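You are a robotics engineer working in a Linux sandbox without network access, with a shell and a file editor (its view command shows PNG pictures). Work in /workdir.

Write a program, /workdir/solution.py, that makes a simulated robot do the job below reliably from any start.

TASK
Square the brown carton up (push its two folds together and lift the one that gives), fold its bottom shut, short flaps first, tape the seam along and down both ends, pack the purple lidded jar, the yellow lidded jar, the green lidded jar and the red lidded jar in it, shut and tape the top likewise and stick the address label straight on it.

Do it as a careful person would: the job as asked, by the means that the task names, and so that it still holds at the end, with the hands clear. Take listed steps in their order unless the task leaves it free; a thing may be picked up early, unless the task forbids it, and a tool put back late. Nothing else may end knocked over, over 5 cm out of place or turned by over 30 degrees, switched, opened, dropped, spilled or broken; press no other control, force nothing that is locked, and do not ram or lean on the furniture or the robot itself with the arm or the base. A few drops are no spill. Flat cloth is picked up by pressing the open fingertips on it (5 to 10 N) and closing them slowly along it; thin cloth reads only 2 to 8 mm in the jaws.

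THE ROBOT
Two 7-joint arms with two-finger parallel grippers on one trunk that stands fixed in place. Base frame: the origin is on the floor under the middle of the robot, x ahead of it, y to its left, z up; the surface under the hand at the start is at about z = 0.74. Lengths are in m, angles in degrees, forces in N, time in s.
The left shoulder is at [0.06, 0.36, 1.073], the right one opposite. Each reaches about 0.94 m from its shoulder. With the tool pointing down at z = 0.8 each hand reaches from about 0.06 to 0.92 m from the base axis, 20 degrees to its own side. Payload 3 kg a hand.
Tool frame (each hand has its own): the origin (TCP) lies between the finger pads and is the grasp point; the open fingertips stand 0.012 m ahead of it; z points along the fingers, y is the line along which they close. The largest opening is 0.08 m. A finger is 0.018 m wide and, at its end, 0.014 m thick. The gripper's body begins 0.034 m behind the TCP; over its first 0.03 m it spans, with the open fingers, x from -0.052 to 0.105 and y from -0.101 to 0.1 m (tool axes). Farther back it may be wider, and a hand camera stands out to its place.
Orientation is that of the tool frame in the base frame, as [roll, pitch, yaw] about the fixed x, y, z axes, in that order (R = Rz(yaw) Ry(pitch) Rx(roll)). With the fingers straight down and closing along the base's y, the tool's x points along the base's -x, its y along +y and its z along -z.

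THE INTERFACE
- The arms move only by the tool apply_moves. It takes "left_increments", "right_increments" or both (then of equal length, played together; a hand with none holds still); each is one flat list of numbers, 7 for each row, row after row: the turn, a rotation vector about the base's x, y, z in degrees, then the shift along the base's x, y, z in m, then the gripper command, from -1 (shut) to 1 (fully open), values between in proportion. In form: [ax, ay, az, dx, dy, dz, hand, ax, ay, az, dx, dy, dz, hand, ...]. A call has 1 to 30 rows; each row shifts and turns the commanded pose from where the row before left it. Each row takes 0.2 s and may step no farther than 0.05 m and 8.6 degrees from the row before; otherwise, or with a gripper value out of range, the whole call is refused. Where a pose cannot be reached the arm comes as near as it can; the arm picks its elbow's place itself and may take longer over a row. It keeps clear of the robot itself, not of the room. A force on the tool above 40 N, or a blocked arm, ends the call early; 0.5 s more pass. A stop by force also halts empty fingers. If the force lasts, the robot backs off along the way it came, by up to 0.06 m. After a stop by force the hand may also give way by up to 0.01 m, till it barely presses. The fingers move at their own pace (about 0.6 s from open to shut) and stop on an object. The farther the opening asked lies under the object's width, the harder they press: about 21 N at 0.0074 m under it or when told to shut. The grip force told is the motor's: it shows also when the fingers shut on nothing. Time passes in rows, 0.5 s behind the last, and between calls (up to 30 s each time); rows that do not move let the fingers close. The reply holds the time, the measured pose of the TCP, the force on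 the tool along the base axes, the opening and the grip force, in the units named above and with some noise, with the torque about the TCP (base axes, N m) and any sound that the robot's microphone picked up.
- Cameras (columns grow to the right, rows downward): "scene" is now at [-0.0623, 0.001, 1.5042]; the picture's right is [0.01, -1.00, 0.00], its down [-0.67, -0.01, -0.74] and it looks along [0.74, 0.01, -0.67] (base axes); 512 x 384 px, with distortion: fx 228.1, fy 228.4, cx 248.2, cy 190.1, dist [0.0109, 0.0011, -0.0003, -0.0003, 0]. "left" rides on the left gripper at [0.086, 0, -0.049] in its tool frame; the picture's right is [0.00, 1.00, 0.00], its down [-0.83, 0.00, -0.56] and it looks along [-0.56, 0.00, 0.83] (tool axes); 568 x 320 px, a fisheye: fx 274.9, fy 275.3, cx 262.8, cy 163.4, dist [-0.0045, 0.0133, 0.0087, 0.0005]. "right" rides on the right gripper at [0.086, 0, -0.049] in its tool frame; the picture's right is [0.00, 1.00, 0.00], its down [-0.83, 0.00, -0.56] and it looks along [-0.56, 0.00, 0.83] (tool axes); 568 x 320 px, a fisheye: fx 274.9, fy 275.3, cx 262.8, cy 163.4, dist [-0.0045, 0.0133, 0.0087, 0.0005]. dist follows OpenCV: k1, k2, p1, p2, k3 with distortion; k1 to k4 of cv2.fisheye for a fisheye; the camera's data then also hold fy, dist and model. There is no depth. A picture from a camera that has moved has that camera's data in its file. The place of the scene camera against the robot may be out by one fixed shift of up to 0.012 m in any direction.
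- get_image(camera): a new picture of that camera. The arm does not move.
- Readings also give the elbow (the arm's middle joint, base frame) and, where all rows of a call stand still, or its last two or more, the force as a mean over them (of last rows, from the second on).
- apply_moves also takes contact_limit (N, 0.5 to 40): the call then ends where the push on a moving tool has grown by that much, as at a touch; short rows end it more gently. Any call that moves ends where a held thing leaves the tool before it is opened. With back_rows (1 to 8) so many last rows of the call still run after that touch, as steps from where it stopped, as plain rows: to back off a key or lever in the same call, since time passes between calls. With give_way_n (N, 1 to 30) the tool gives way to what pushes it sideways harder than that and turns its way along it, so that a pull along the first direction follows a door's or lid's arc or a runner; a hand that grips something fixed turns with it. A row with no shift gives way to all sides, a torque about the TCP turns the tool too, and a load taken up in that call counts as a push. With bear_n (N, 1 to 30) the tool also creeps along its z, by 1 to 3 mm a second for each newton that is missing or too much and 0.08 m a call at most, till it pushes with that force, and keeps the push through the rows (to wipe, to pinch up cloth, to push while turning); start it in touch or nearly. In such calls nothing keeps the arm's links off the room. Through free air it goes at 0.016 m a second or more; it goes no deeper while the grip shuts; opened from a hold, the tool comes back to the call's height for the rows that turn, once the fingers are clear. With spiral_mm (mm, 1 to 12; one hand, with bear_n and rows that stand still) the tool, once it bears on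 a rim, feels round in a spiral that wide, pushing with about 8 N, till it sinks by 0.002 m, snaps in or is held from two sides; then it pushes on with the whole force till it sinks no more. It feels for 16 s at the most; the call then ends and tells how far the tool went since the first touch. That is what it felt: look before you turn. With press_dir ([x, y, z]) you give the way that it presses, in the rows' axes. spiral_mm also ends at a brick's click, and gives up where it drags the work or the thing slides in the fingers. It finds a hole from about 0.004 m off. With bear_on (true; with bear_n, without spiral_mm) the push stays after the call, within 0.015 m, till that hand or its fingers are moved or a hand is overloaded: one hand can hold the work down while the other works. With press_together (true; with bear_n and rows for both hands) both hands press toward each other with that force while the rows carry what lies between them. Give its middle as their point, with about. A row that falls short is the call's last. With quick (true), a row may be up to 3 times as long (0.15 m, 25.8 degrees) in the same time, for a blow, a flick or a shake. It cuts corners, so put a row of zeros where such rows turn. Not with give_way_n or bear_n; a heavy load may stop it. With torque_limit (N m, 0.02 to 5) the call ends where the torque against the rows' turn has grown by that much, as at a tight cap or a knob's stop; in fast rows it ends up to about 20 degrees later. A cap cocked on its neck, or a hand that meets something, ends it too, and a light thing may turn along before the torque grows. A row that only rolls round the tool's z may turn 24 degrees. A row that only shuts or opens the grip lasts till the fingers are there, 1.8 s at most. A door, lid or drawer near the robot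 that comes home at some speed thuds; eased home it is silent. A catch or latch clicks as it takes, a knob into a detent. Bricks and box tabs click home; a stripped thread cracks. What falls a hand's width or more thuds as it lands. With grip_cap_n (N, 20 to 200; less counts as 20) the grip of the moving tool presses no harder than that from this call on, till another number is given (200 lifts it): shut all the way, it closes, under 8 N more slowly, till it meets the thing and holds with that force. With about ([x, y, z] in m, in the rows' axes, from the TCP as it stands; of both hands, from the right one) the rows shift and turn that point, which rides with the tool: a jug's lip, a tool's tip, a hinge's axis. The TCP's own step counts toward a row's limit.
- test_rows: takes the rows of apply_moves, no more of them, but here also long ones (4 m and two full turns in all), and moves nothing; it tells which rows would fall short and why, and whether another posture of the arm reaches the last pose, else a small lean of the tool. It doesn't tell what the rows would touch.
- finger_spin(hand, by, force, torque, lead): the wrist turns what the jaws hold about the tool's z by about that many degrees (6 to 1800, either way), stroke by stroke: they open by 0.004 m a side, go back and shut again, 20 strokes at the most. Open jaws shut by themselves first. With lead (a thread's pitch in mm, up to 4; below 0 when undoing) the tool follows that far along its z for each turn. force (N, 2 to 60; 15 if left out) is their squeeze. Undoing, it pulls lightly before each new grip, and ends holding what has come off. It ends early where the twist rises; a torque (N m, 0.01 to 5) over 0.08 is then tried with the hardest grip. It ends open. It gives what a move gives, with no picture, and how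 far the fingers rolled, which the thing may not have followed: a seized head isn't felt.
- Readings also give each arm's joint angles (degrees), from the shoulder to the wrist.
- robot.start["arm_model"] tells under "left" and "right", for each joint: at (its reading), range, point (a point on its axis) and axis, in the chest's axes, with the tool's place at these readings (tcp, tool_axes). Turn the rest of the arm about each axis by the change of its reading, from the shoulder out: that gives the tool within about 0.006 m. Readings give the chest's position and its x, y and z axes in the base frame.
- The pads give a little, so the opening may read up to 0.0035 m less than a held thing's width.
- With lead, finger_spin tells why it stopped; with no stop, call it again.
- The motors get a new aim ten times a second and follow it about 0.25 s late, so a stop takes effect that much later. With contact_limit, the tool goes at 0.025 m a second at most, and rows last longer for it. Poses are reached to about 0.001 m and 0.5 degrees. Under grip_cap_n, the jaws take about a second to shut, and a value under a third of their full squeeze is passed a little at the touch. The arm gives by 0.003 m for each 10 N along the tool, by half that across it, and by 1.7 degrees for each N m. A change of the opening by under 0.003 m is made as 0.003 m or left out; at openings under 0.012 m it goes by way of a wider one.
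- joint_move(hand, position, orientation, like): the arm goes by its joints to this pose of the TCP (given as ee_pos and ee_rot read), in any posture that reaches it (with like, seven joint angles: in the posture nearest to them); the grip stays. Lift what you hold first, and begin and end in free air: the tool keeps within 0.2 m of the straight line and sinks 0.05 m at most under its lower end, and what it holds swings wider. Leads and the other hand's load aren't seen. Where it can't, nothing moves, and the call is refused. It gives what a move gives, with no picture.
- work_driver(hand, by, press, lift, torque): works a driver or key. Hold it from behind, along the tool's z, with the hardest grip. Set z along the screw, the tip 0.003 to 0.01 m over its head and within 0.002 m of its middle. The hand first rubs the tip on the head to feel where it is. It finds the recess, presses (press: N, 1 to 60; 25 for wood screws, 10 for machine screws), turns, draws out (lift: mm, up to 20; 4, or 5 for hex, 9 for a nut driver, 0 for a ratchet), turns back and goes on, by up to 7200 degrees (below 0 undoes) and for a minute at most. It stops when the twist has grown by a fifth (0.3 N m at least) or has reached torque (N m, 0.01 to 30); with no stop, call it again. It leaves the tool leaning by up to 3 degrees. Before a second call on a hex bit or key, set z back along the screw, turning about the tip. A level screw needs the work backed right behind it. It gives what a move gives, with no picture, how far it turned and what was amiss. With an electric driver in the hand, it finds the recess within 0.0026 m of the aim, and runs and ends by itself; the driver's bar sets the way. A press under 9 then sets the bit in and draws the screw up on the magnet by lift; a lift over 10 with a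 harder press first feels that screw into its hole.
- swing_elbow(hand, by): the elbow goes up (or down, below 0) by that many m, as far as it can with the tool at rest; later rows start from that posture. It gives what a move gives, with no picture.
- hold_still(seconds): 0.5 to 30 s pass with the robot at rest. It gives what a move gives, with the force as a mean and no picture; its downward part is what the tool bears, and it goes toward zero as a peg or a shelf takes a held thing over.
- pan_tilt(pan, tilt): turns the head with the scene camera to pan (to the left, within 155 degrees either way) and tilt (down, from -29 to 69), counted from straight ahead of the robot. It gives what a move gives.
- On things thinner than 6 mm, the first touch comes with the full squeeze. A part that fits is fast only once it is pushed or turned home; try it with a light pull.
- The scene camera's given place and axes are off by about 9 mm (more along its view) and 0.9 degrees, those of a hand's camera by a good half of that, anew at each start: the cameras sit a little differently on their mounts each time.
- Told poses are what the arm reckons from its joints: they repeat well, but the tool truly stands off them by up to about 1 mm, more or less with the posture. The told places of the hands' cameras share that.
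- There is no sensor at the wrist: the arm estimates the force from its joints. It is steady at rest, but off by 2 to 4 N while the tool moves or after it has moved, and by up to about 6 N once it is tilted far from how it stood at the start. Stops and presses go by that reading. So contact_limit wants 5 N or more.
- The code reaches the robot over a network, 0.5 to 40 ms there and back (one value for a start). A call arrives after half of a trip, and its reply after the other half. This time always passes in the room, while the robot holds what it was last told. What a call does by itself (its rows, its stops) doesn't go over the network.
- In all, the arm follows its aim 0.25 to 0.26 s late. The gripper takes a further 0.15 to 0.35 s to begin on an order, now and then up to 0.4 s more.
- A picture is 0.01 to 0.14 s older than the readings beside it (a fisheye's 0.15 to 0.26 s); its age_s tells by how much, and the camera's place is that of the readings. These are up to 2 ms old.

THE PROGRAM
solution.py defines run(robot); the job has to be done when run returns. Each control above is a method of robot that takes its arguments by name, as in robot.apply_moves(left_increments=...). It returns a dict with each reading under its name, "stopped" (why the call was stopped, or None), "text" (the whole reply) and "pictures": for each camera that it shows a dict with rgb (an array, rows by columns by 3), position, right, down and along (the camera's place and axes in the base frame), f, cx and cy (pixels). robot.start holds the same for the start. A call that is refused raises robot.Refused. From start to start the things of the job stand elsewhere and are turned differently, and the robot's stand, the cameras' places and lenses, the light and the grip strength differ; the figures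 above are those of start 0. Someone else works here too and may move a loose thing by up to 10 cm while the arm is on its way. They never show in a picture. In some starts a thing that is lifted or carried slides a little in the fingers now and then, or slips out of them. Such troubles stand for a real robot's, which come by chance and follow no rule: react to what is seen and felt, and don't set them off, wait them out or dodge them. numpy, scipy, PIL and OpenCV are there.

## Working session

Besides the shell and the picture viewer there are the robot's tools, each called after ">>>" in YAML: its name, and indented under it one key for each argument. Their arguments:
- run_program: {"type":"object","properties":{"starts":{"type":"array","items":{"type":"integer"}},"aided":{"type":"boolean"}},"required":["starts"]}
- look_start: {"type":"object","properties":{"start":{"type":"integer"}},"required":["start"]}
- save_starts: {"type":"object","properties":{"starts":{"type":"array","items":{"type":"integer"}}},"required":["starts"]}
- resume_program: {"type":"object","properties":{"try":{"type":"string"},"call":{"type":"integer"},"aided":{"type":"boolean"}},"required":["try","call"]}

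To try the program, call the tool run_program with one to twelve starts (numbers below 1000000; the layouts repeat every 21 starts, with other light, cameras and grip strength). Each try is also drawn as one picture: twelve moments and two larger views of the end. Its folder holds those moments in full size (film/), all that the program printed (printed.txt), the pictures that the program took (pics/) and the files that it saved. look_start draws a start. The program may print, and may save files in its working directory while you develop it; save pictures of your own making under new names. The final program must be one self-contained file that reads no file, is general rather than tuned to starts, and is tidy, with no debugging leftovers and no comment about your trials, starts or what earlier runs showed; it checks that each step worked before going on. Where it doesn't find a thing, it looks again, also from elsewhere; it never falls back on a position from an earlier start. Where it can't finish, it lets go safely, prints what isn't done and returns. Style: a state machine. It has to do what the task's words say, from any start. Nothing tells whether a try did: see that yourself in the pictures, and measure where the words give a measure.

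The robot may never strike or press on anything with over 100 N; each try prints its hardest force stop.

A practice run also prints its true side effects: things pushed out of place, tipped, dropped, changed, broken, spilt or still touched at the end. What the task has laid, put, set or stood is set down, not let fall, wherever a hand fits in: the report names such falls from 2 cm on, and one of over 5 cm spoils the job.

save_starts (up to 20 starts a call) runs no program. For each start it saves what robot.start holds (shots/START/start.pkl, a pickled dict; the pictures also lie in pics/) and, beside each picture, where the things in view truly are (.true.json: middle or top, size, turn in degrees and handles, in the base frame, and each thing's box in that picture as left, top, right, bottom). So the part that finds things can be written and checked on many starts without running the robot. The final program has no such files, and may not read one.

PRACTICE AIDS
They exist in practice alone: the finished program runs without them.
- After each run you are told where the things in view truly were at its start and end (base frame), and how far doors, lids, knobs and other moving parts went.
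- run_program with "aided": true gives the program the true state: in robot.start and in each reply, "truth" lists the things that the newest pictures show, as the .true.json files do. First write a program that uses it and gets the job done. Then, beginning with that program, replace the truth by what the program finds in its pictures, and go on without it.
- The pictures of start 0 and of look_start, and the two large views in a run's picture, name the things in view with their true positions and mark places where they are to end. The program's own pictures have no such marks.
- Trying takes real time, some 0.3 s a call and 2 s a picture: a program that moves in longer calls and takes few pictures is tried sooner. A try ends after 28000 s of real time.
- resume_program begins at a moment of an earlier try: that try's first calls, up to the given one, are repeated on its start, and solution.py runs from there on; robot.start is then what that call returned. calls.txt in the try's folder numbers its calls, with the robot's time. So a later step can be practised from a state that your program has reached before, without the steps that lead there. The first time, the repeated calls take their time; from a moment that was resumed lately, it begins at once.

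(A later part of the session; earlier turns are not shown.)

>>> run_program:
  starts: [6,7,8,9,10,11,12,13]
  aided: true

```text
start 6: the program ran to its end; ended at 939 s after 479 calls; force stops 0; side effects: none; picture: runs/060_start6/film.png
truly, at the start (base frame, m): brown carton middle [0.711, 0.029, 0.742], turned -89.0 degrees; purple lidded jar middle [0.779, 0.29, 0.782], turned -101.0 degrees; brown carton inside top [0.667, 0.028, 0.813], turned -89.0 degrees; yellow lidded jar middle [0.775, 0.2, 0.782], turned -83.0 degrees; green lidded jar middle [0.865, 0.286, 0.782], turned -88.0 degrees; red lidded jar middle [0.861, 0.196, 0.782], turned -105.0 degrees; address label middle [0.825, -0.29, 0.815], turned -83.0 degrees; brown carton back bottom flap middle [0.627, -0.112, 0.751], turned to 0.0 degrees (shut 90.0, open 0.0); brown carton back wall middle [0.713, -0.111, 0.751], turned to 178.0 degrees (shut 90.0, open 0.0); brown carton back top flap middle [0.8, -0.11, 0.751], turned to 0.0 degrees (shut 90.0, open 0.0); label feeder middle [0.851, -0.287, 0.777], turned -83.0 degrees; brown carton front bottom flap middle [0.625, 0.027, 0.742], turned to 0.0 degrees (shut 90.0, open 0.0); brown carton left bottom flap middle [0.629, 0.053, 0.748], turned to 0.0 degrees (shut 90.0, open 0.0); brown carton left wall middle [0.711, 0.054, 0.748], turned to 2.0 degrees (shut 90.0, open 0.0); red tape gun middle [0.762, -0.463, 0.769], turned 17.0 degrees; brown carton front top flap middle [0.798, 0.03, 0.742], turned to 0.0 degrees (shut 90.0, open 0.0)
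truly, at the end (base frame, m): brown carton middle [0.623, -0.152, 0.792], turned 168.0 degrees; address label middle [0.626, -0.097, 0.845], turned -101.0 degrees; brown carton front top flap middle [0.63, -0.117, 0.843], turned to 90.3 degrees (shut 90.0, open 0.0); brown carton right top flap middle [0.575, -0.068, 0.839], turned to 89.9 degrees (shut 90.0, open 0.0); brown carton right wall middle [0.54, -0.062, 0.792], turned to 87.8 degrees (shut 90.0, open 0.0); brown carton left top flap middle [0.694, -0.094, 0.839], turned to 89.9 degrees (shut 90.0, open 0.0); brown carton back top flap middle [0.639, -0.045, 0.843], turned to 90.2 degrees (shut 90.0, open 0.0); brown carton left wall middle [0.73, -0.1, 0.792], turned to 87.8 degrees (shut 90.0, open 0.0); brown carton back wall middle [0.647, -0.01, 0.792], turned to 92.2 degrees (shut 90.0, open 0.0); red tape gun middle [0.768, -0.464, 0.769], turned 16.0 degrees; label feeder middle [0.851, -0.287, 0.777], turned -83.0 degrees
truly, parts that move: brown carton back bottom flap turns from 90 (shut) to 0 (open) degrees: 0 at the start, -87.8 to 90.4 on the way, 90 at the end; brown carton back wall turns from 90 (shut) to 0 (open) degrees: 178 at the start, 47.2 to 178 on the way, 92.2 at the end; brown carton back top flap turns from 90 (shut) to 0 (open) degrees: 0 at the start, -118.4 to 90.3 on the way, 90.2 at the end; brown carton front bottom flap turns from 90 (shut) to 0 (open) degrees: 0 at the start, -90.3 to 90.4 on the way, 90 at the end; brown carton left bottom flap turns from 90 (shut) to 0 (open) degrees: 0 at the start, 0 to 101.8 on the way, 89.7 at the end; brown carton left wall turns from 90 (shut) to 0 (open) degrees: 2 at the start, 2 to 89 on the way, 87.8 at the end; brown carton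 front top flap turns from 90 (shut) to 0 (open) degrees: 0 at the start, -118.1 to 90.4 on the way, 90.3 at the end; brown carton left top flap turns from 90 (shut) to 0 (open) degrees: 0 at the start, -101.5 to 98.9 on the way, 89.9 at the end

start 7: the program ran to its end; ended at 986 s after 552 calls; force stops 0; side effects: none; picture: runs/060_start7/film.png
truly, at the start (base frame, m): brown carton middle [0.74, 0.024, 0.742], turned -95.0 degrees; purple lidded jar middle [0.762, 0.287, 0.782], turned -100.0 degrees; brown carton inside top [0.695, 0.027, 0.813], turned -95.0 degrees; yellow lidded jar middle [0.759, 0.197, 0.782], turned -82.0 degrees; green lidded jar middle [0.848, 0.283, 0.782], turned -87.0 degrees; red lidded jar middle [0.845, 0.194, 0.782], turned -104.0 degrees; address label middle [0.83, -0.277, 0.815], turned -90.0 degrees; brown carton back bottom flap middle [0.642, -0.109, 0.751], turned to 0.0 degrees (shut 90.0, open 0.0); brown carton back wall middle [0.729, -0.116, 0.751], turned to 178.0 degrees (shut 90.0, open 0.0); brown carton front bottom flap middle [0.654, 0.031, 0.742], turned to 0.0 degrees (shut 90.0, open 0.0); brown carton left bottom flap middle [0.66, 0.055, 0.748], turned to 0.0 degrees (shut 90.0, open 0.0); parcel board middle [0.804, 0.24, 0.745], turned -92.0 degrees; brown carton back top flap middle [0.815, -0.123, 0.751], turned to 0.0 degrees (shut 90.0, open 0.0); brown carton left wall middle [0.742, 0.049, 0.748], turned to 2.0 degrees (shut 90.0, open 0.0); label feeder middle [0.856, -0.277, 0.777], turned -90.0 degrees; brown carton front top flap middle [0.826, 0.017, 0.742], turned to 0.0 degrees (shut 90.0, open 0.0)
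truly, at the end (base frame, m): brown carton middle [0.631, -0.152, 0.792], turned 171.0 degrees; address label middle [0.83, -0.277, 0.815], turned -90.0 degrees; brown carton front top flap middle [0.636, -0.116, 0.843], turned to 90.3 degrees (shut 90.0, open 0.0); brown carton right top flap middle [0.579, -0.07, 0.839], turned to 90.0 degrees (shut 90.0, open 0.0); brown carton left top flap middle [0.699, -0.091, 0.839], turned to 90.0 degrees (shut 90.0, open 0.0); brown carton right wall middle [0.543, -0.066, 0.792], turned to 87.5 degrees (shut 90.0, open 0.0); brown carton back top flap middle [0.641, -0.044, 0.843], turned to 90.3 degrees (shut 90.0, open 0.0); brown carton left wall middle [0.735, -0.095, 0.792], turned to 87.5 degrees (shut 90.0, open 0.0); red tape gun middle [0.747, -0.462, 0.769], turned 3.0 degrees; brown carton back wall middle [0.647, -0.009, 0.792], turned to 92.5 degrees (shut 90.0, open 0.0); parcel board middle [0.804, 0.24, 0.745], turned -92.0 degrees; label feeder middle [0.856, -0.277, 0.777], turned -90.0 degrees
truly, parts that move: brown carton back bottom flap turns from 90 (shut) to 0 (open) degrees: 0 at the start, -89.2 to 90.3 on the way, 90 at the end; brown carton back wall turns from 90 (shut) to 0 (open) degrees: 178 at the start, 46.7 to 178 on the way, 92.5 at the end; brown carton front bottom flap turns from 90 (shut) to 0 (open) degrees: 0 at the start, -89.8 to 90.4 on the way, 90 at the end; brown carton left bottom flap turns from 90 (shut) to 0 (open) degrees: 0 at the start, 0 to 103.6 on the way, 89.7 at the end; brown carton back top flap turns from 90 (shut) to 0 (open) degrees: 0 at the start, -117.7 to 90.3 on the way, 90.3 at the end; brown carton left wall turns from 90 (shut) to 0 (open) degrees: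 2 at the start, 2 to 89.1 on the way, 87.5 at the end; brown carton front top flap turns from 90 (shut) to 0 (open) degrees: 0 at the start, -118.7 to 90.4 on the way, 90.3 at the end; brown carton right bottom flap turns from 90 (shut) to 0 (open) degrees: -0 at the start, -0 to 102.4 on the way, 89.7 at the end
Setback in fetch_label: the label is not to be seen
Setback in fetch_label: the label is not to be seen
Setback in fetch_label: the label is not to be seen
Setback in fetch_label: the label is not to be seen
Setback in fetch_label: the label is not to be seen
Setback in fetch_label: the label is no longer where it was
Not done: sticking the label on

start 8: the program ran to its end; ended at 981 s after 501 calls; force stops 0; side effects: none; picture: runs/060_start8/film.png
truly, at the start (base frame, m): brown carton middle [0.711, 0.019, 0.742], turned -85.0 degrees; purple lidded jar middle [0.76, 0.311, 0.782], turned -96.0 degrees; brown carton inside top [0.666, 0.015, 0.813], turned -85.0 degrees; yellow lidded jar middle [0.764, 0.221, 0.782], turned -78.0 degrees; green lidded jar middle [0.846, 0.314, 0.782], turned -83.0 degrees; red lidded jar middle [0.85, 0.224, 0.782], turned -100.0 degrees; address label middle [0.836, -0.275, 0.815], turned -99.0 degrees; brown carton back bottom flap middle [0.636, -0.127, 0.751], turned to 0.0 degrees (shut 90.0, open 0.0); brown carton front bottom flap middle [0.625, 0.012, 0.742], turned to 0.0 degrees (shut 90.0, open 0.0); brown carton left bottom flap middle [0.627, 0.037, 0.748], turned to 0.0 degrees (shut 90.0, open 0.0); brown carton back wall middle [0.722, -0.121, 0.751], turned to 178.0 degrees (shut 90.0, open 0.0); brown carton left wall middle [0.709, 0.044, 0.748], turned to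 2.0 degrees (shut 90.0, open 0.0); brown carton back top flap middle [0.808, -0.114, 0.751], turned to 0.0 degrees (shut 90.0, open 0.0); brown carton front top flap middle [0.797, 0.026, 0.742], turned to 0.0 degrees (shut 90.0, open 0.0); brown carton left top flap middle [0.791, 0.05, 0.748], turned to 0.0 degrees (shut 90.0, open 0.0); label feeder middle [0.861, -0.279, 0.777], turned -99.0 degrees
truly, at the end (base frame, m): brown carton middle [0.633, -0.149, 0.792], turned 172.0 degrees; address label middle [0.633, -0.096, 0.845], turned -98.0 degrees; brown carton front top flap middle [0.638, -0.114, 0.843], turned to 90.3 degrees (shut 90.0, open 0.0); brown carton right top flap middle [0.579, -0.068, 0.839], turned to 89.9 degrees (shut 90.0, open 0.0); brown carton right wall middle [0.544, -0.064, 0.792], turned to 87.5 degrees (shut 90.0, open 0.0); brown carton left top flap middle [0.7, -0.087, 0.839], turned to 89.9 degrees (shut 90.0, open 0.0); brown carton back top flap middle [0.642, -0.041, 0.843], turned to 90.3 degrees (shut 90.0, open 0.0); brown carton left wall middle [0.736, -0.091, 0.792], turned to 87.5 degrees (shut 90.0, open 0.0); brown carton back wall middle [0.647, -0.006, 0.792], turned to 92.5 degrees (shut 90.0, open 0.0); red tape gun middle [0.767, -0.446, 0.769], turned 13.0 degrees; parcel board middle [0.805, 0.267, 0.745], turned -88.0 degrees
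truly, parts that move: brown carton back bottom flap turns from 90 (shut) to 0 (open) degrees: 0 at the start, -88.3 to 90.6 on the way, 90 at the end; brown carton front bottom flap turns from 90 (shut) to 0 (open) degrees: 0 at the start, -90 to 90.4 on the way, 90 at the end; brown carton left bottom flap turns from 90 (shut) to 0 (open) degrees: 0 at the start, 0 to 104.1 on the way, 89.7 at the end; brown carton back wall turns from 90 (shut) to 0 (open) degrees: 178 at the start, 46.2 to 178 on the way, 92.5 at the end; brown carton left wall turns from 90 (shut) to 0 (open) degrees: 2 at the start, 2 to 89.3 on the way, 87.5 at the end; brown carton back top flap turns from 90 (shut) to 0 (open) degrees: 0 at the start, -116.9 to 90.4 on the way, 90.3 at the end; brown carton front top flap turns from 90 (shut) to 0 (open) degrees: 0 at the start, -118.8 to 90.4 on the way, 90.3 at the end; brown carton left top flap turns from 90 (shut) to 0 (open) degrees: 0 at the start, -103 to 100.4 on the way, 89.9 at the end
Setback in take_jar: stopped in row 3 (left hand): the held thing left the tool; the commanded pose is now the measured one

start 9: the program ran to its end; ended at 991 s after 516 calls; force stops 0; side effects: none; picture: runs/060_start9/film.png
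truly, at the start (base frame, m): brown carton middle [0.727, 0.029, 0.742], turned -88.0 degrees; purple lidded jar middle [0.76, 0.312, 0.782], turned -96.0 degrees; brown carton inside top [0.683, 0.028, 0.813], turned -88.0 degrees; yellow lidded jar middle [0.763, 0.222, 0.782], turned -78.0 degrees; green lidded jar middle [0.846, 0.315, 0.782], turned -83.0 degrees; red lidded jar middle [0.849, 0.225, 0.782], turned -100.0 degrees; address label middle [0.818, -0.289, 0.815], turned -99.0 degrees; brown carton back bottom flap middle [0.646, -0.114, 0.751], turned to 0.0 degrees (shut 90.0, open 0.0); brown carton back wall middle [0.732, -0.111, 0.751], turned to 178.0 degrees (shut 90.0, open 0.0); brown carton front bottom flap middle [0.641, 0.026, 0.742], turned to 0.0 degrees (shut 90.0, open 0.0); brown carton left bottom flap middle [0.644, 0.051, 0.748], turned to 0.0 degrees (shut 90.0, open 0.0); brown carton left wall middle [0.726, 0.054, 0.748], turned to 2.0 degrees (shut 90.0, open 0.0); brown carton back top flap middle [0.819, -0.108, 0.751], turned to 0.0 degrees (shut 90.0, open 0.0); parcel board middle [0.804, 0.269, 0.745], turned -88.0 degrees; label feeder middle [0.844, -0.293, 0.777], turned -99.0 degrees
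truly, at the end (base frame, m): brown carton middle [0.635, -0.149, 0.792], turned 171.0 degrees; address label middle [0.636, -0.094, 0.845], turned -99.0 degrees; brown carton front top flap middle [0.641, -0.114, 0.843], turned to 90.3 degrees (shut 90.0, open 0.0); brown carton right top flap middle [0.583, -0.066, 0.839], turned to 89.9 degrees (shut 90.0, open 0.0); brown carton right wall middle [0.548, -0.062, 0.792], turned to 87.3 degrees (shut 90.0, open 0.0); brown carton left top flap middle [0.704, -0.088, 0.839], turned to 89.9 degrees (shut 90.0, open 0.0); brown carton back top flap middle [0.646, -0.041, 0.843], turned to 90.3 degrees (shut 90.0, open 0.0); brown carton left wall middle [0.739, -0.092, 0.792], turned to 87.3 degrees (shut 90.0, open 0.0); red tape gun middle [0.763, -0.417, 0.769], turned 9.0 degrees; brown carton back wall middle [0.652, -0.006, 0.792], turned to 92.7 degrees (shut 90.0, open 0.0); parcel board middle [0.804, 0.269, 0.745], turned -88.0 degrees; label feeder middle [0.844, -0.293, 0.777], turned -99.0 degrees
truly, parts that move: brown carton back bottom flap turns from 90 (shut) to 0 (open) degrees: 0 at the start, -87.8 to 90.4 on the way, 90 at the end; brown carton back wall turns from 90 (shut) to 0 (open) degrees: 178 at the start, 46.4 to 178 on the way, 92.7 at the end; brown carton front bottom flap turns from 90 (shut) to 0 (open) degrees: 0 at the start, -90.3 to 90.3 on the way, 90 at the end; brown carton left bottom flap turns from 90 (shut) to 0 (open) degrees: 0 at the start, 0 to 102.4 on the way, 89.7 at the end; brown carton left wall turns from 90 (shut) to 0 (open) degrees: 2 at the start, 2 to 89.5 on the way, 87.3 at the end; brown carton back top flap turns from 90 (shut) to 0 (open) degrees: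 0 at the start, -118.1 to 90.4 on the way, 90.3 at the end; brown carton right bottom flap turns from 90 (shut) to 0 (open) degrees: -0 at the start, -0 to 103.3 on the way, 89.7 at the end; brown carton left top flap turns from 90 (shut) to 0 (open) degrees: 0 at the start, -102.3 to 100.1 on the way, 89.9 at the end
Setback in take_jar: stopped in row 3 (left hand): the held thing left the tool; the commanded pose is now the measured one

start 10: the program ran to its end; ended at 1057 s after 537 calls; force stops 0; side effects: none; picture: runs/060_start10/film.png
truly, at the start (base frame, m): brown carton middle [0.712, 0.002, 0.742], turned -111.0 degrees; purple lidded jar middle [0.772, 0.286, 0.782], turned -100.0 degrees; brown carton inside top [0.67, 0.018, 0.813], turned -111.0 degrees; yellow lidded jar middle [0.769, 0.196, 0.782], turned -82.0 degrees; green lidded jar middle [0.858, 0.283, 0.782], turned -87.0 degrees; red lidded jar middle [0.855, 0.193, 0.782], turned -104.0 degrees; address label middle [0.852, -0.276, 0.815], turned -87.0 degrees; brown carton back bottom flap middle [0.581, -0.098, 0.751], turned to 0.0 degrees (shut 90.0, open 0.0); brown carton back wall middle [0.662, -0.128, 0.751], turned to 178.0 degrees (shut 90.0, open 0.0); brown carton back top flap middle [0.743, -0.159, 0.751], turned to 0.0 degrees (shut 90.0, open 0.0); parcel board middle [0.813, 0.24, 0.745], turned -92.0 degrees; brown carton front bottom flap middle [0.631, 0.033, 0.742], turned to 0.0 degrees (shut 90.0, open 0.0); brown carton left bottom flap middle [0.644, 0.055, 0.748], turned to 0.0 degrees (shut 90.0, open 0.0); brown carton left wall middle [0.721, 0.026, 0.748], turned to 2.0 degrees (shut 90.0, open 0.0); brown carton front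 top flap middle [0.792, -0.029, 0.742], turned to 0.0 degrees (shut 90.0, open 0.0); red tape gun middle [0.746, -0.448, 0.769], turned 20.0 degrees
truly, at the end (base frame, m): brown carton middle [0.641, -0.15, 0.792], turned 174.0 degrees; address label middle [0.639, -0.096, 0.845], turned -96.0 degrees; brown carton front top flap middle [0.645, -0.114, 0.843], turned to 90.3 degrees (shut 90.0, open 0.0); brown carton right top flap middle [0.586, -0.071, 0.839], turned to 89.9 degrees (shut 90.0, open 0.0); brown carton right wall middle [0.55, -0.068, 0.792], turned to 88.2 degrees (shut 90.0, open 0.0); brown carton back top flap middle [0.648, -0.042, 0.843], turned to 90.3 degrees (shut 90.0, open 0.0); brown carton left top flap middle [0.707, -0.085, 0.839], turned to 89.9 degrees (shut 90.0, open 0.0); brown carton left wall middle [0.743, -0.088, 0.792], turned to 88.2 degrees (shut 90.0, open 0.0); red tape gun middle [0.755, -0.439, 0.769], turned 18.0 degrees; brown carton back wall middle [0.652, -0.006, 0.792], turned to 91.8 degrees (shut 90.0, open 0.0); parcel board middle [0.813, 0.24, 0.745], turned -92.0 degrees
truly, parts that move: brown carton back bottom flap turns from 90 (shut) to 0 (open) degrees: 0 at the start, -88.5 to 90.4 on the way, 90 at the end; brown carton back wall turns from 90 (shut) to 0 (open) degrees: 178 at the start, 46.5 to 178 on the way, 91.8 at the end; brown carton back top flap turns from 90 (shut) to 0 (open) degrees: 0 at the start, -120 to 90.3 on the way, 90.3 at the end; brown carton front bottom flap turns from 90 (shut) to 0 (open) degrees: 0 at the start, -89.6 to 90.4 on the way, 90 at the end; brown carton left bottom flap turns from 90 (shut) to 0 (open) degrees: 0 at the start, 0 to 102 on the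 way, 89.7 at the end; brown carton left wall turns from 90 (shut) to 0 (open) degrees: 2 at the start, 2 to 89.5 on the way, 88.2 at the end; brown carton front top flap turns from 90 (shut) to 0 (open) degrees: 0 at the start, -118.5 to 90.3 on the way, 90.3 at the end; brown carton right bottom flap turns from 90 (shut) to 0 (open) degrees: -0 at the start, -0 to 101 on the way, 89.7 at the end
Setback in tape_near_end: the tape has not parted

start 11: the program ran to its end; ended at 976 s after 501 calls; force stops 0; side effects: none; picture: runs/060_start11/film.png
truly, at the start (base frame, m): brown carton middle [0.742, 0.018, 0.742], turned -88.0 degrees; purple lidded jar middle [0.761, 0.285, 0.782], turned -100.0 degrees; brown carton inside top [0.697, 0.016, 0.813], turned -88.0 degrees; yellow lidded jar middle [0.757, 0.195, 0.782], turned -82.0 degrees; green lidded jar middle [0.846, 0.282, 0.782], turned -87.0 degrees; red lidded jar middle [0.843, 0.192, 0.782], turned -104.0 degrees; address label middle [0.822, -0.276, 0.815], turned -92.0 degrees; brown carton back bottom flap middle [0.661, -0.125, 0.751], turned to 0.0 degrees (shut 90.0, open 0.0); brown carton back wall middle [0.747, -0.122, 0.751], turned to 178.0 degrees (shut 90.0, open 0.0); label feeder middle [0.848, -0.277, 0.777], turned -92.0 degrees; brown carton front bottom flap middle [0.655, 0.014, 0.742], turned to 0.0 degrees (shut 90.0, open 0.0); brown carton back top flap middle [0.834, -0.118, 0.751], turned to 0.0 degrees (shut 90.0, open 0.0); brown carton left bottom flap middle [0.658, 0.04, 0.748], turned to 0.0 degrees (shut 90.0, open 0.0); red tape gun middle [0.756, -0.464, 0.769], turned 3.0 degrees; brown carton left wall middle [0.741, 0.043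, 0.748], turned to 2.0 degrees (shut 90.0, open 0.0)
truly, at the end (base frame, m): brown carton middle [0.631, -0.151, 0.792], turned 172.0 degrees; address label middle [0.632, -0.096, 0.845], turned -98.0 degrees; brown carton front top flap middle [0.636, -0.116, 0.843], turned to 90.3 degrees (shut 90.0, open 0.0); brown carton right top flap middle [0.577, -0.07, 0.839], turned to 89.9 degrees (shut 90.0, open 0.0); brown carton right wall middle [0.542, -0.066, 0.792], turned to 87.5 degrees (shut 90.0, open 0.0); brown carton left top flap middle [0.698, -0.089, 0.839], turned to 89.9 degrees (shut 90.0, open 0.0); brown carton back top flap middle [0.64, -0.043, 0.843], turned to 90.2 degrees (shut 90.0, open 0.0); brown carton left wall middle [0.734, -0.093, 0.792], turned to 87.5 degrees (shut 90.0, open 0.0); brown carton back wall middle [0.645, -0.008, 0.792], turned to 92.5 degrees (shut 90.0, open 0.0); red tape gun middle [0.765, -0.459, 0.769], turned 1.0 degrees; parcel board middle [0.802, 0.238, 0.745], turned -92.0 degrees; label feeder middle [0.848, -0.277, 0.777], turned -92.0 degrees
truly, parts that move: brown carton back bottom flap turns from 90 (shut) to 0 (open) degrees: 0 at the start, -88.4 to 90.5 on the way, 90 at the end; brown carton back wall turns from 90 (shut) to 0 (open) degrees: 178 at the start, 46.1 to 178 on the way, 92.5 at the end; brown carton front bottom flap turns from 90 (shut) to 0 (open) degrees: 0 at the start, -89.5 to 90.4 on the way, 90 at the end; brown carton back top flap turns from 90 (shut) to 0 (open) degrees: 0 at the start, -117.7 to 90.4 on the way, 90.2 at the end; brown carton left bottom flap turns from 90 (shut) to 0 (open) degrees: 0 at the start, 0 to 102.5 on the way, 89.7 at the end; brown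 carton left wall turns from 90 (shut) to 0 (open) degrees: 2 at the start, 2 to 90.1 on the way, 87.5 at the end; brown carton right bottom flap turns from 90 (shut) to 0 (open) degrees: -0 at the start, -0 to 101.4 on the way, 89.7 at the end; brown carton left top flap turns from 90 (shut) to 0 (open) degrees: 0 at the start, -101.1 to 99.6 on the way, 89.9 at the end
Setback in take_jar: stopped in row 3 (left hand): the held thing left the tool; the commanded pose is now the measured one

start 12: the program ran to its end; ended at 947 s after 493 calls; force stops 1, the hardest at 40 N; side effects: none; picture: runs/060_start12/film.png
truly, at the start (base frame, m): purple lidded jar middle [0.78, 0.314, 0.782], turned -116.0 degrees; brown carton inside top [0.691, 0.008, 0.813], turned -91.0 degrees; yellow lidded jar middle [0.752, 0.229, 0.782], turned -98.0 degrees; green lidded jar middle [0.862, 0.288, 0.782], turned -103.0 degrees; red lidded jar middle [0.834, 0.202, 0.782], turned -120.0 degrees; address label middle [0.84, -0.289, 0.815], turned -95.0 degrees; brown carton back bottom flap middle [0.646, -0.131, 0.751], turned to 0.0 degrees (shut 90.0, open 0.0); brown carton back wall middle [0.733, -0.132, 0.751], turned to 178.0 degrees (shut 90.0, open 0.0); brown carton front bottom flap middle [0.649, 0.009, 0.742], turned to 0.0 degrees (shut 90.0, open 0.0); brown carton left bottom flap middle [0.654, 0.034, 0.748], turned to 0.0 degrees (shut 90.0, open 0.0); brown carton left wall middle [0.736, 0.033, 0.748], turned to 2.0 degrees (shut 90.0, open 0.0); brown carton back top flap middle [0.819, -0.134, 0.751], turned to 0.0 degrees (shut 90.0, open 0.0); brown carton front top flap middle [0.822, 0.006, 0.742], turned to 0.0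 degrees (shut 90.0, open 0.0); brown carton left top flap middle [0.818, 0.031, 0.748], turned to 0.0 degrees (shut 90.0, open 0.0); label feeder middle [0.866, -0.291, 0.777], turned -95.0 degrees; red tape gun middle [0.745, -0.425, 0.769], turned 10.0 degrees
truly, at the end (base frame, m): brown carton middle [0.634, -0.148, 0.792], turned 172.0 degrees; address label middle [0.633, -0.093, 0.845], turned -97.0 degrees; brown carton front top flap middle [0.638, -0.113, 0.843], turned to 90.3 degrees (shut 90.0, open 0.0); brown carton right top flap middle [0.58, -0.067, 0.839], turned to 89.9 degrees (shut 90.0, open 0.0); brown carton right wall middle [0.544, -0.064, 0.792], turned to 87.4 degrees (shut 90.0, open 0.0); brown carton left top flap middle [0.701, -0.086, 0.839], turned to 89.9 degrees (shut 90.0, open 0.0); brown carton back top flap middle [0.642, -0.04, 0.843], turned to 90.2 degrees (shut 90.0, open 0.0); brown carton left wall middle [0.736, -0.089, 0.792], turned to 87.4 degrees (shut 90.0, open 0.0); red tape gun middle [0.753, -0.427, 0.769], turned 9.0 degrees; brown carton back wall middle [0.647, -0.005, 0.792], turned to 92.6 degrees (shut 90.0, open 0.0); parcel board middle [0.807, 0.258, 0.745], turned -108.0 degrees
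truly, parts that move: brown carton back bottom flap turns from 90 (shut) to 0 (open) degrees: 0 at the start, -89.7 to 90.6 on the way, 90 at the end; brown carton back wall turns from 90 (shut) to 0 (open) degrees: 178 at the start, 47 to 178 on the way, 92.6 at the end; brown carton front bottom flap turns from 90 (shut) to 0 (open) degrees: 0 at the start, -89.5 to 90.4 on the way, 90 at the end; brown carton left bottom flap turns from 90 (shut) to 0 (open) degrees: 0 at the start, 0 to 103.1 on the way, 89.7 at the end; brown carton left wall turns from 90 (shut) to 0 (open) degrees: 2 at the start, 2 to 88.9 on the way, 87.4 at the end; brown carton back top flap turns from 90 (shut) to 0 (open) degrees: 0 at the start, -118.2 to 90.4 on the way, 90.2 at the end; brown carton front top flap turns from 90 (shut) to 0 (open) degrees: 0 at the start, -118.2 to 90.4 on the way, 90.3 at the end; brown carton left top flap turns from 90 (shut) to 0 (open) degrees: 0 at the start, -101.9 to 98.9 on the way, 89.9 at the end
Setback in square_up: stopped in row 3 (right hand): the force on the tool passed its limit at 40 N (the readings are from after the stop); the commanded pose is now the measured one

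start 13: the program ran to its end; ended at 936 s after 481 calls; force stops 0; side effects: none; picture: runs/060_start13/film.png
truly, at the start (base frame, m): brown carton middle [0.724, 0.005, 0.742], turned -101.0 degrees; purple lidded jar middle [0.766, 0.316, 0.782], turned -115.0 degrees; brown carton inside top [0.68, 0.014, 0.813], turned -101.0 degrees; yellow lidded jar middle [0.739, 0.23, 0.782], turned -97.0 degrees; green lidded jar middle [0.848, 0.29, 0.782], turned -102.0 degrees; red lidded jar middle [0.821, 0.204, 0.782], turned -119.0 degrees; address label middle [0.834, -0.292, 0.815], turned -90.0 degrees; brown carton back bottom flap middle [0.613, -0.116, 0.751], turned to 0.0 degrees (shut 90.0, open 0.0); brown carton back wall middle [0.698, -0.132, 0.751], turned to 178.0 degrees (shut 90.0, open 0.0); brown carton front bottom flap middle [0.639, 0.022, 0.742], turned to 0.0 degrees (shut 90.0, open 0.0); brown carton left bottom flap middle [0.648, 0.045, 0.748], turned to 0.0 degrees (shut 90.0, open 0.0); brown carton left wall middle [0.729, 0.03, 0.748], turned to 2.0 degrees (shut 90.0, open 0.0); brown carton back top flap middle [0.782, -0.148, 0.751], turned to 0.0 degrees (shut 90.0, open 0.0); brown carton front top flap middle [0.809, -0.011, 0.742], turned to 0.0 degrees (shut 90.0, open 0.0); brown carton left top flap middle [0.81, 0.015, 0.748], turned to 0.0 degrees (shut 90.0, open 0.0)
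truly, at the end (base frame, m): brown carton middle [0.638, -0.149, 0.792], turned 172.0 degrees; address label middle [0.636, -0.095, 0.845], turned -98.0 degrees; brown carton front top flap middle [0.642, -0.113, 0.843], turned to 90.3 degrees (shut 90.0, open 0.0); brown carton right top flap middle [0.584, -0.068, 0.839], turned to 89.9 degrees (shut 90.0, open 0.0); brown carton right wall middle [0.549, -0.064, 0.792], turned to 87.8 degrees (shut 90.0, open 0.0); brown carton back top flap middle [0.647, -0.041, 0.843], turned to 90.3 degrees (shut 90.0, open 0.0); brown carton left top flap middle [0.705, -0.087, 0.839], turned to 89.9 degrees (shut 90.0, open 0.0); brown carton left wall middle [0.741, -0.09, 0.792], turned to 87.8 degrees (shut 90.0, open 0.0); red tape gun middle [0.754, -0.425, 0.769], turned 9.0 degrees; brown carton back wall middle [0.652, -0.006, 0.792], turned to 92.2 degrees (shut 90.0, open 0.0); parcel board middle [0.793, 0.26, 0.745], turned -107.0 degrees
truly, parts that move: brown carton back bottom flap turns from 90 (shut) to 0 (open) degrees: 0 at the start, -88.3 to 90.3 on the way, 90 at the end; brown carton back wall turns from 90 (shut) to 0 (open) degrees: 178 at the start, 47 to 178 on the way, 92.2 at the end; brown carton front bottom flap turns from 90 (shut) to 0 (open) degrees: 0 at the start, -90 to 90.4 on the way, 90 at the end; brown carton left bottom flap turns from 90 (shut) to 0 (open) degrees: 0 at the start, 0 to 101.7 on the way, 89.7 at the end; brown carton left wall turns from 90 (shut) to 0 (open) degrees: 2 at the start, 2 to 89.3 on the way, 87.8 at the end; brown carton back top flap turns from 90 (shut) to 0 (open) degrees: 0 at the start, -118.8 to 90.3 on the way, 90.3 at the end; brown carton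 front top flap turns from 90 (shut) to 0 (open) degrees: 0 at the start, -119.2 to 90.4 on the way, 90.3 at the end; brown carton left top flap turns from 90 (shut) to 0 (open) degrees: 0 at the start, -102.2 to 98.7 on the way, 89.9 at the end
```

```bash
cd /workdir; for s in 6 7 8 9 10 11 12 13; do echo "## $s"; grep -h "PEEK\|FLAT\|SETBACK\|TRUTH\|MOUNT\|Error\|None" runs/060_start$s/log.txt | cut -c1-190 | awk '!(/PEEK/ && $0==prev){print} {prev=$0}' | head -32; done
```

```text
## 6
   MOUNT left [2.3, 3.3, -11.1] [-0.27, 0.57, -0.48] [1.04, 1.0, 0.93] True
   MOUNT right [3.8, -2.7, -3.5] [-0.75, 0.39, -0.02] [1.08, 0.99, 0.9] True
   FLAT [712,28] yaw 0.9 angle 3 score [[0.47],[0.47]] ERR [1.1,-1.4,-0.1]
   PEEK [([0.711, 0.029, 0.742], -89.0)]
   PEEK [([0.712, 0.029, 0.742], -89.0)]
   FLAT [611,1] yaw -0.2 angle 3 score [[0.52]] ERR [-0.6,-0.6,-0.2]
   FLAT [611,0] yaw -0.0 angle 24 score [[0.47]] ERR [-1.1,-0.5,-0.0]
   FLAT [613,-1] yaw -0.5 angle 91 score [[0.43]] ERR [1.3,-2.8,-0.5]
## 7
   MOUNT left [3.8, 1.1, -9.0] [-0.75, -0.03, 0.2] [1.08, 1.0, 0.89] True
   MOUNT right [-1.0, 5.2, -11.7] [-0.14, -0.15, 0.82] [1.14, 0.99, 0.83] True
   FLAT [739,23] yaw -4.8 angle 2 score [[0.55],[0.55]] ERR [-1.1,-0.7,0.2]
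   PEEK [([0.74, 0.024, 0.742], -95.0)]
   PEEK [([0.741, 0.024, 0.742], -95.0)]
   FLAT [612,1] yaw 1.0 angle 3 score [[0.52]] ERR [-0.8,-0.4,-0.0]
   FLAT [612,0] yaw 1.1 angle 23 score [[0.46]] ERR [-1.0,0.1,0.1]
   FLAT [613,-2] yaw 1.0 angle 91 score [[0.44]] ERR [-0.4,-3.1,0.0]
   LABEL None score [[0.38]] 
   LABEL None score [[0.27]] 
SETBACK fetch_label the label is not to be seen
   TRUTH carton[631,-152,792]y171t90 purple[592,-103,779]y167t0 yellow[604,-39,779]y13t0 green[664,-116,779]y-180t0 red[676,-47,779]y-10t0 label[830,-277,815]y-90t0 gun[747,-462,769]y3t0
   LABEL None score [[0.28]] 
   LABEL None score [[0.11]] 
SETBACK fetch_label the label is not to be seen
   TRUTH carton[631,-152,792]y171t90 label[830,-277,815]y-90t0 gun[747,-462,769]y3t0
   LABEL None score [[0.37]] 
   LABEL None score [[0.24]] 
SETBACK fetch_label the label is not to be seen
   TRUTH carton[631,-152,792]y171t90 label[830,-277,815]y-90t0 gun[747,-462,769]y3t0
   LABEL None score [[0.31]] 
   LABEL None score [[0.16]] 
SETBACK fetch_label the label is not to be seen
   TRUTH carton[631,-152,792]y171t90 label[830,-277,815]y-90t0 gun[747,-462,769]y3t0
   LABEL None score [[0.3]] 
   LABEL None score [[0.26]] 
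SETBACK fetch_label the label is not to be seen
   TRUTH carton[631,-152,792]y171t90 label[830,-277,815]y-90t0 gun[747,-462,769]y3t0
   LABEL None score [[0.26]] 
SETBACK fetch_label the label is no longer where it was
   TRUTH carton[631,-152,792]y171t90 label[830,-277,815]y-90t0 gun[747,-462,769]y3t0
## 8
   MOUNT left [-0.2, 4.5, 16.9] [0.08, 0.12, -0.22] [1.02, 1.0, 0.97] True
   MOUNT right [2.8, 1.0, -5.9] [-0.39, 0.03, 0.56] [1.03, 0.99, 0.97] True
   FLAT [711,17] yaw 4.5 angle 3 score [[0.48]] ERR [-0.0,-1.8,-0.5]
   PEEK [([0.711, 0.019, 0.742], -85.0)]
   PEEK [([0.712, 0.019, 0.742], -86.0)]
   FLAT [614,1] yaw 0.0 angle 3 score [[0.5]] ERR [-1.1,-1.2,0.0]
   FLAT [614,0] yaw 0.2 angle 24 score [[0.44]] ERR [-0.5,-1.7,0.2]
   FLAT [615,-1] yaw -0.3 angle 92 score [[0.41]] ERR [0.6,-3.9,-0.3]
SETBACK take_jar stopped in row 3 (left hand): the held thing left the tool; the commanded pose is now the measured one
   TRUTH carton[640,-151,792]y173t90 purple[603,-105,779]y172t0 yellow[611,-43,779]y16t0 green[676,-113,779]y-176t0 red[849,222,782]y-100t0 label[836,-275,815]y-99t0 gun[762,-446,769]y14t0
## 9
   MOUNT left [-5.4, -3.2, -1.7] [-0.09, 0.34, -0.02] [1.03, 0.99, 0.96] True
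   MOUNT right [1.7, 8.4, -2.1] [-0.21, -0.08, 0.06] [1.04, 1.0, 0.94] True
   FLAT [728,29] yaw 1.9 angle 2 score [[0.52]] ERR [0.5,-0.4,-0.1]
   PEEK [([0.727, 0.029, 0.742], -88.0)]
   PEEK [([0.728, 0.03, 0.742], -88.0)]
   FLAT [645,-9] yaw -13.9 angle 3 score [[0.54],[0.54]] ERR [-0.5,-0.4,0.1]
   PEEK [([0.645, -0.009, 0.742], -104.0)]
   PEEK [([0.646, -0.009, 0.742], -104.0)]
   FLAT [615,0] yaw -0.1 angle 2 score [[0.54]] ERR [-0.3,-0.7,-0.1]
   FLAT [614,0] yaw -0.1 angle 23 score [[0.47]] ERR [-1.0,-0.2,-0.1]
   FLAT [616,-3] yaw -0.2 angle 92 score [[0.41]] ERR [0.8,-4.2,-0.2]
SETBACK take_jar stopped in row 3 (left hand): the held thing left the tool; the commanded pose is now the measured one
   TRUTH carton[643,-150,792]y172t90 purple[605,-103,779]y171t0 yellow[765,224,782]y-76t0 green[846,315,782]y-83t0 red[849,225,782]y-100t0 label[818,-289,815]y-99t0
## 10
   MOUNT left [-3.6, 2.3, -4.0] [-0.3, -0.65, -0.42] [1.03, 1.0, 0.96] True
   MOUNT right [4.6, 1.6, 6.7] [0.19, 0.03, 0.17] [1.05, 1.01, 0.92] True
   FLAT [712,2] yaw -20.8 angle 3 score [[0.54],[0.54]] ERR [-0.3,0.1,0.2]
   PEEK [([0.712, 0.002, 0.742], -111.0)]
   PEEK [([0.712, 0.003, 0.742], -111.0)]
   FLAT [613,0] yaw -0.1 angle 2 score [[0.53]] ERR [-0.6,-0.1,-0.1]
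   FLAT [613,0] yaw -0.1 angle 24 score [[0.44]] ERR [-0.9,0.1,-0.1]
   FLAT [614,-2] yaw -0.9 angle 92 score [[0.39]] ERR [0.3,-2.5,-0.9]
SETBACK tape_near_end the tape has not parted
   TRUTH carton[643,-149,792]y174t90 purple[604,-105,779]y170t0 yellow[611,-40,779]y15t0 green[676,-113,779]y-177t0 red[684,-50,779]y-8t0 label[852,-276,815]y-87t0 gun[480,-56,1064]y-9t89
   CARTON None score [[0.3],[0.3]] 
## 11
   MOUNT left [-5.0, 0.2, -5.7] [0.44, 0.38, -0.74] [1.02, 1.0, 0.97] True
   MOUNT right [3.9, -1.0, 1.3] [0.09, 0.74, -0.33] [1.05, 1.0, 0.92] True
   FLAT [741,19] yaw 2.1 angle 3 score [[0.53],[0.53]] ERR [-1.0,0.6,0.1]
   PEEK [([0.742, 0.018, 0.742], -88.0)]
   FLAT [613,2] yaw 1.5 angle 3 score [[0.52]] ERR [-1.1,0.8,-0.5]
   FLAT [613,2] yaw 1.4 angle 24 score [[0.44]] ERR [-0.6,-0.2,-0.6]
   FLAT [615,0] yaw 0.7 angle 93 score [[0.39]] ERR [1.5,-1.8,-1.3]
SETBACK take_jar stopped in row 3 (left hand): the held thing left the tool; the commanded pose is now the measured one
   TRUTH carton[638,-153,792]y173t90 purple[598,-105,779]y170t0 yellow[757,197,782]y-81t0 green[846,282,782]y-87t0 red[843,192,782]y-104t0 label[822,-276,815]y-92t0
## 12
   MOUNT left [1.0, -3.1, 12.6] [-0.03, 0.34, -0.41] [1.04, 1.01, 0.94] True
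   MOUNT right [-2.7, 0.7, -11.9] [-0.19, 0.37, 0.27] [1.08, 0.99, 0.91] True
   FLAT [735,8] yaw -1.1 angle 3 score [[0.52]] ERR [-0.6,-0.3,-0.1]
   PEEK [([0.736, 0.008, 0.742], -91.0)]
   FLAT [614,0] yaw 0.1 angle 2 score [[0.52]] ERR [-0.2,0.0,0.1]
SETBACK square_up stopped in row 3 (right hand): the force on the tool passed its limit at 40 N (the readings are from after the stop); the commanded pose is now the measured one
   TRUTH purple[780,314,782]y-116t0 yellow[752,229,782]y-98t0 green[862,288,782]y-103t0 red[834,202,782]y-120t0 label[840,-289,815]y-95t0 gun[745,-425,769]y10t0 carton[614,0,742]y-90t0
   FLAT [614,0] yaw 0.3 angle 2 score [[0.52]] ERR [0.4,0.2,0.3]
   FLAT [614,0] yaw 0.5 angle 24 score [[0.44]] ERR [-0.1,0.1,0.5]
   FLAT [614,-1] yaw -0.2 angle 91 score [[0.44]] ERR [0.1,-0.8,-1.2]
## 13
   MOUNT left [-8.6, 8.1, 11.3] [-0.21, 0.18, -0.35] [0.98, 1.0, 1.05] True
   MOUNT right [-0.2, -1.5, 12.2] [-0.04, -0.18, -0.14] [1.05, 0.98, 0.94] True
   FLAT [723,5] yaw -10.7 angle 2 score [[0.53],[0.53]] ERR [-0.9,-0.1,0.3]
   PEEK [([0.724, 0.005, 0.742], -101.0)]
   PEEK [([0.724, 0.006, 0.742], -101.0)]
   FLAT [614,0] yaw -0.5 angle 2 score [[0.53]] ERR [-1.2,-0.7,0.5]
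   FLAT [613,0] yaw -0.3 angle 23 score [[0.43]] ERR [-0.9,-0.2,-0.3]
   FLAT [615,-3] yaw -1.5 angle 92 score [[0.33]] ERR [1.3,-3.5,-1.5]
```

```bash
cd /workdir; grep -n "LABEL\|== fetch" runs/060_start7/log.txt | head -8; ls runs/060_start7 | grep "case.*label" | head -20; for s in 6 8 9 10 11 12 13; do grep -h "LABEL" runs/060_start$s/log.txt | tr '\n' ' '; echo; done
```

```text
440:== fetch_label (after call 442)
442:   LABEL None score [[0.38]] 
444:   LABEL None score [[0.27]] 
455:== fetch_label (after call 459)
457:   LABEL None score [[0.28]] 
459:   LABEL None score [[0.11]] 
470:== fetch_label (after call 476)
472:   LABEL None score [[0.37]] 
case_0445_label.pkl
case_0448_label.pkl
case_0462_label.pkl
case_0465_label.pkl
case_0479_label.pkl
case_0482_label.pkl
case_0496_label.pkl
case_0499_label.pkl
case_0513_label.pkl
case_0516_label.pkl
case_0530_label.pkl
case_0535_label.pkl
   LABEL [825,-291] yaw 6.9 score [[0.8]] ERR [0.2,-0.6,-0.1]    LABEL [824,-291] yaw 6.9 score [[0.9]] ERR [-1.2,-0.6,-0.1]    LABEL [625,-98] yaw -11.2 score [[0.78]] ERR [-0.7,-0.9,-0.2] 
   LABEL [834,-275] yaw -8.8 score [[0.8]] ERR [-1.6,-0.1,0.2]    LABEL [835,-274] yaw -8.8 score [[0.78]] ERR [-1.3,1.0,0.2]    LABEL [633,-97] yaw -8.1 score [[0.78]] ERR [-0.5,-1.0,-0.1] 
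   LABEL [818,-290] yaw -8.8 score [[0.75]] ERR [0.4,-0.9,0.2]    LABEL [818,-289] yaw -8.7 score [[0.76]] ERR [-0.3,-0.0,0.3]    LABEL [636,-95] yaw -8.9 score [[0.84]] ERR [0.4,-0.9,0.1] 
   LABEL [851,-276] yaw 3.4 score [[0.76]] ERR [-1.0,0.5,0.4]    LABEL [851,-275] yaw 3.7 score [[0.8]] ERR [-0.8,1.1,0.7]    LABEL [639,-96] yaw -5.9 score [[0.86]] ERR [0.2,0.4,0.1] 
   LABEL [820,-275] yaw -1.7 score [[0.69]] ERR [-1.6,0.6,0.3]    LABEL [819,-275] yaw -2.0 score [[0.68]] ERR [-2.7,0.8,0.0]    LABEL [632,-96] yaw -7.8 score [[0.77]] ERR [0.1,0.1,0.2] 
   LABEL [840,-289] yaw -5.3 score [[0.72]] ERR [-0.0,0.2,-0.3]    LABEL [839,-289] yaw -5.1 score [[0.74]] ERR [-1.4,-0.0,-0.1]    LABEL [633,-92] yaw -7.3 score [[0.83]] ERR [-0.1,0.6,-0.3] 
   LABEL [834,-292] yaw 0.2 score [[0.75]] ERR [-0.3,0.1,0.2]    LABEL [834,-292] yaw 0.4 score [[0.75]] ERR [0.2,0.1,0.4]    LABEL [636,-95] yaw -7.7 score [[0.85]] ERR [-0.1,-0.1,0.3] 
```

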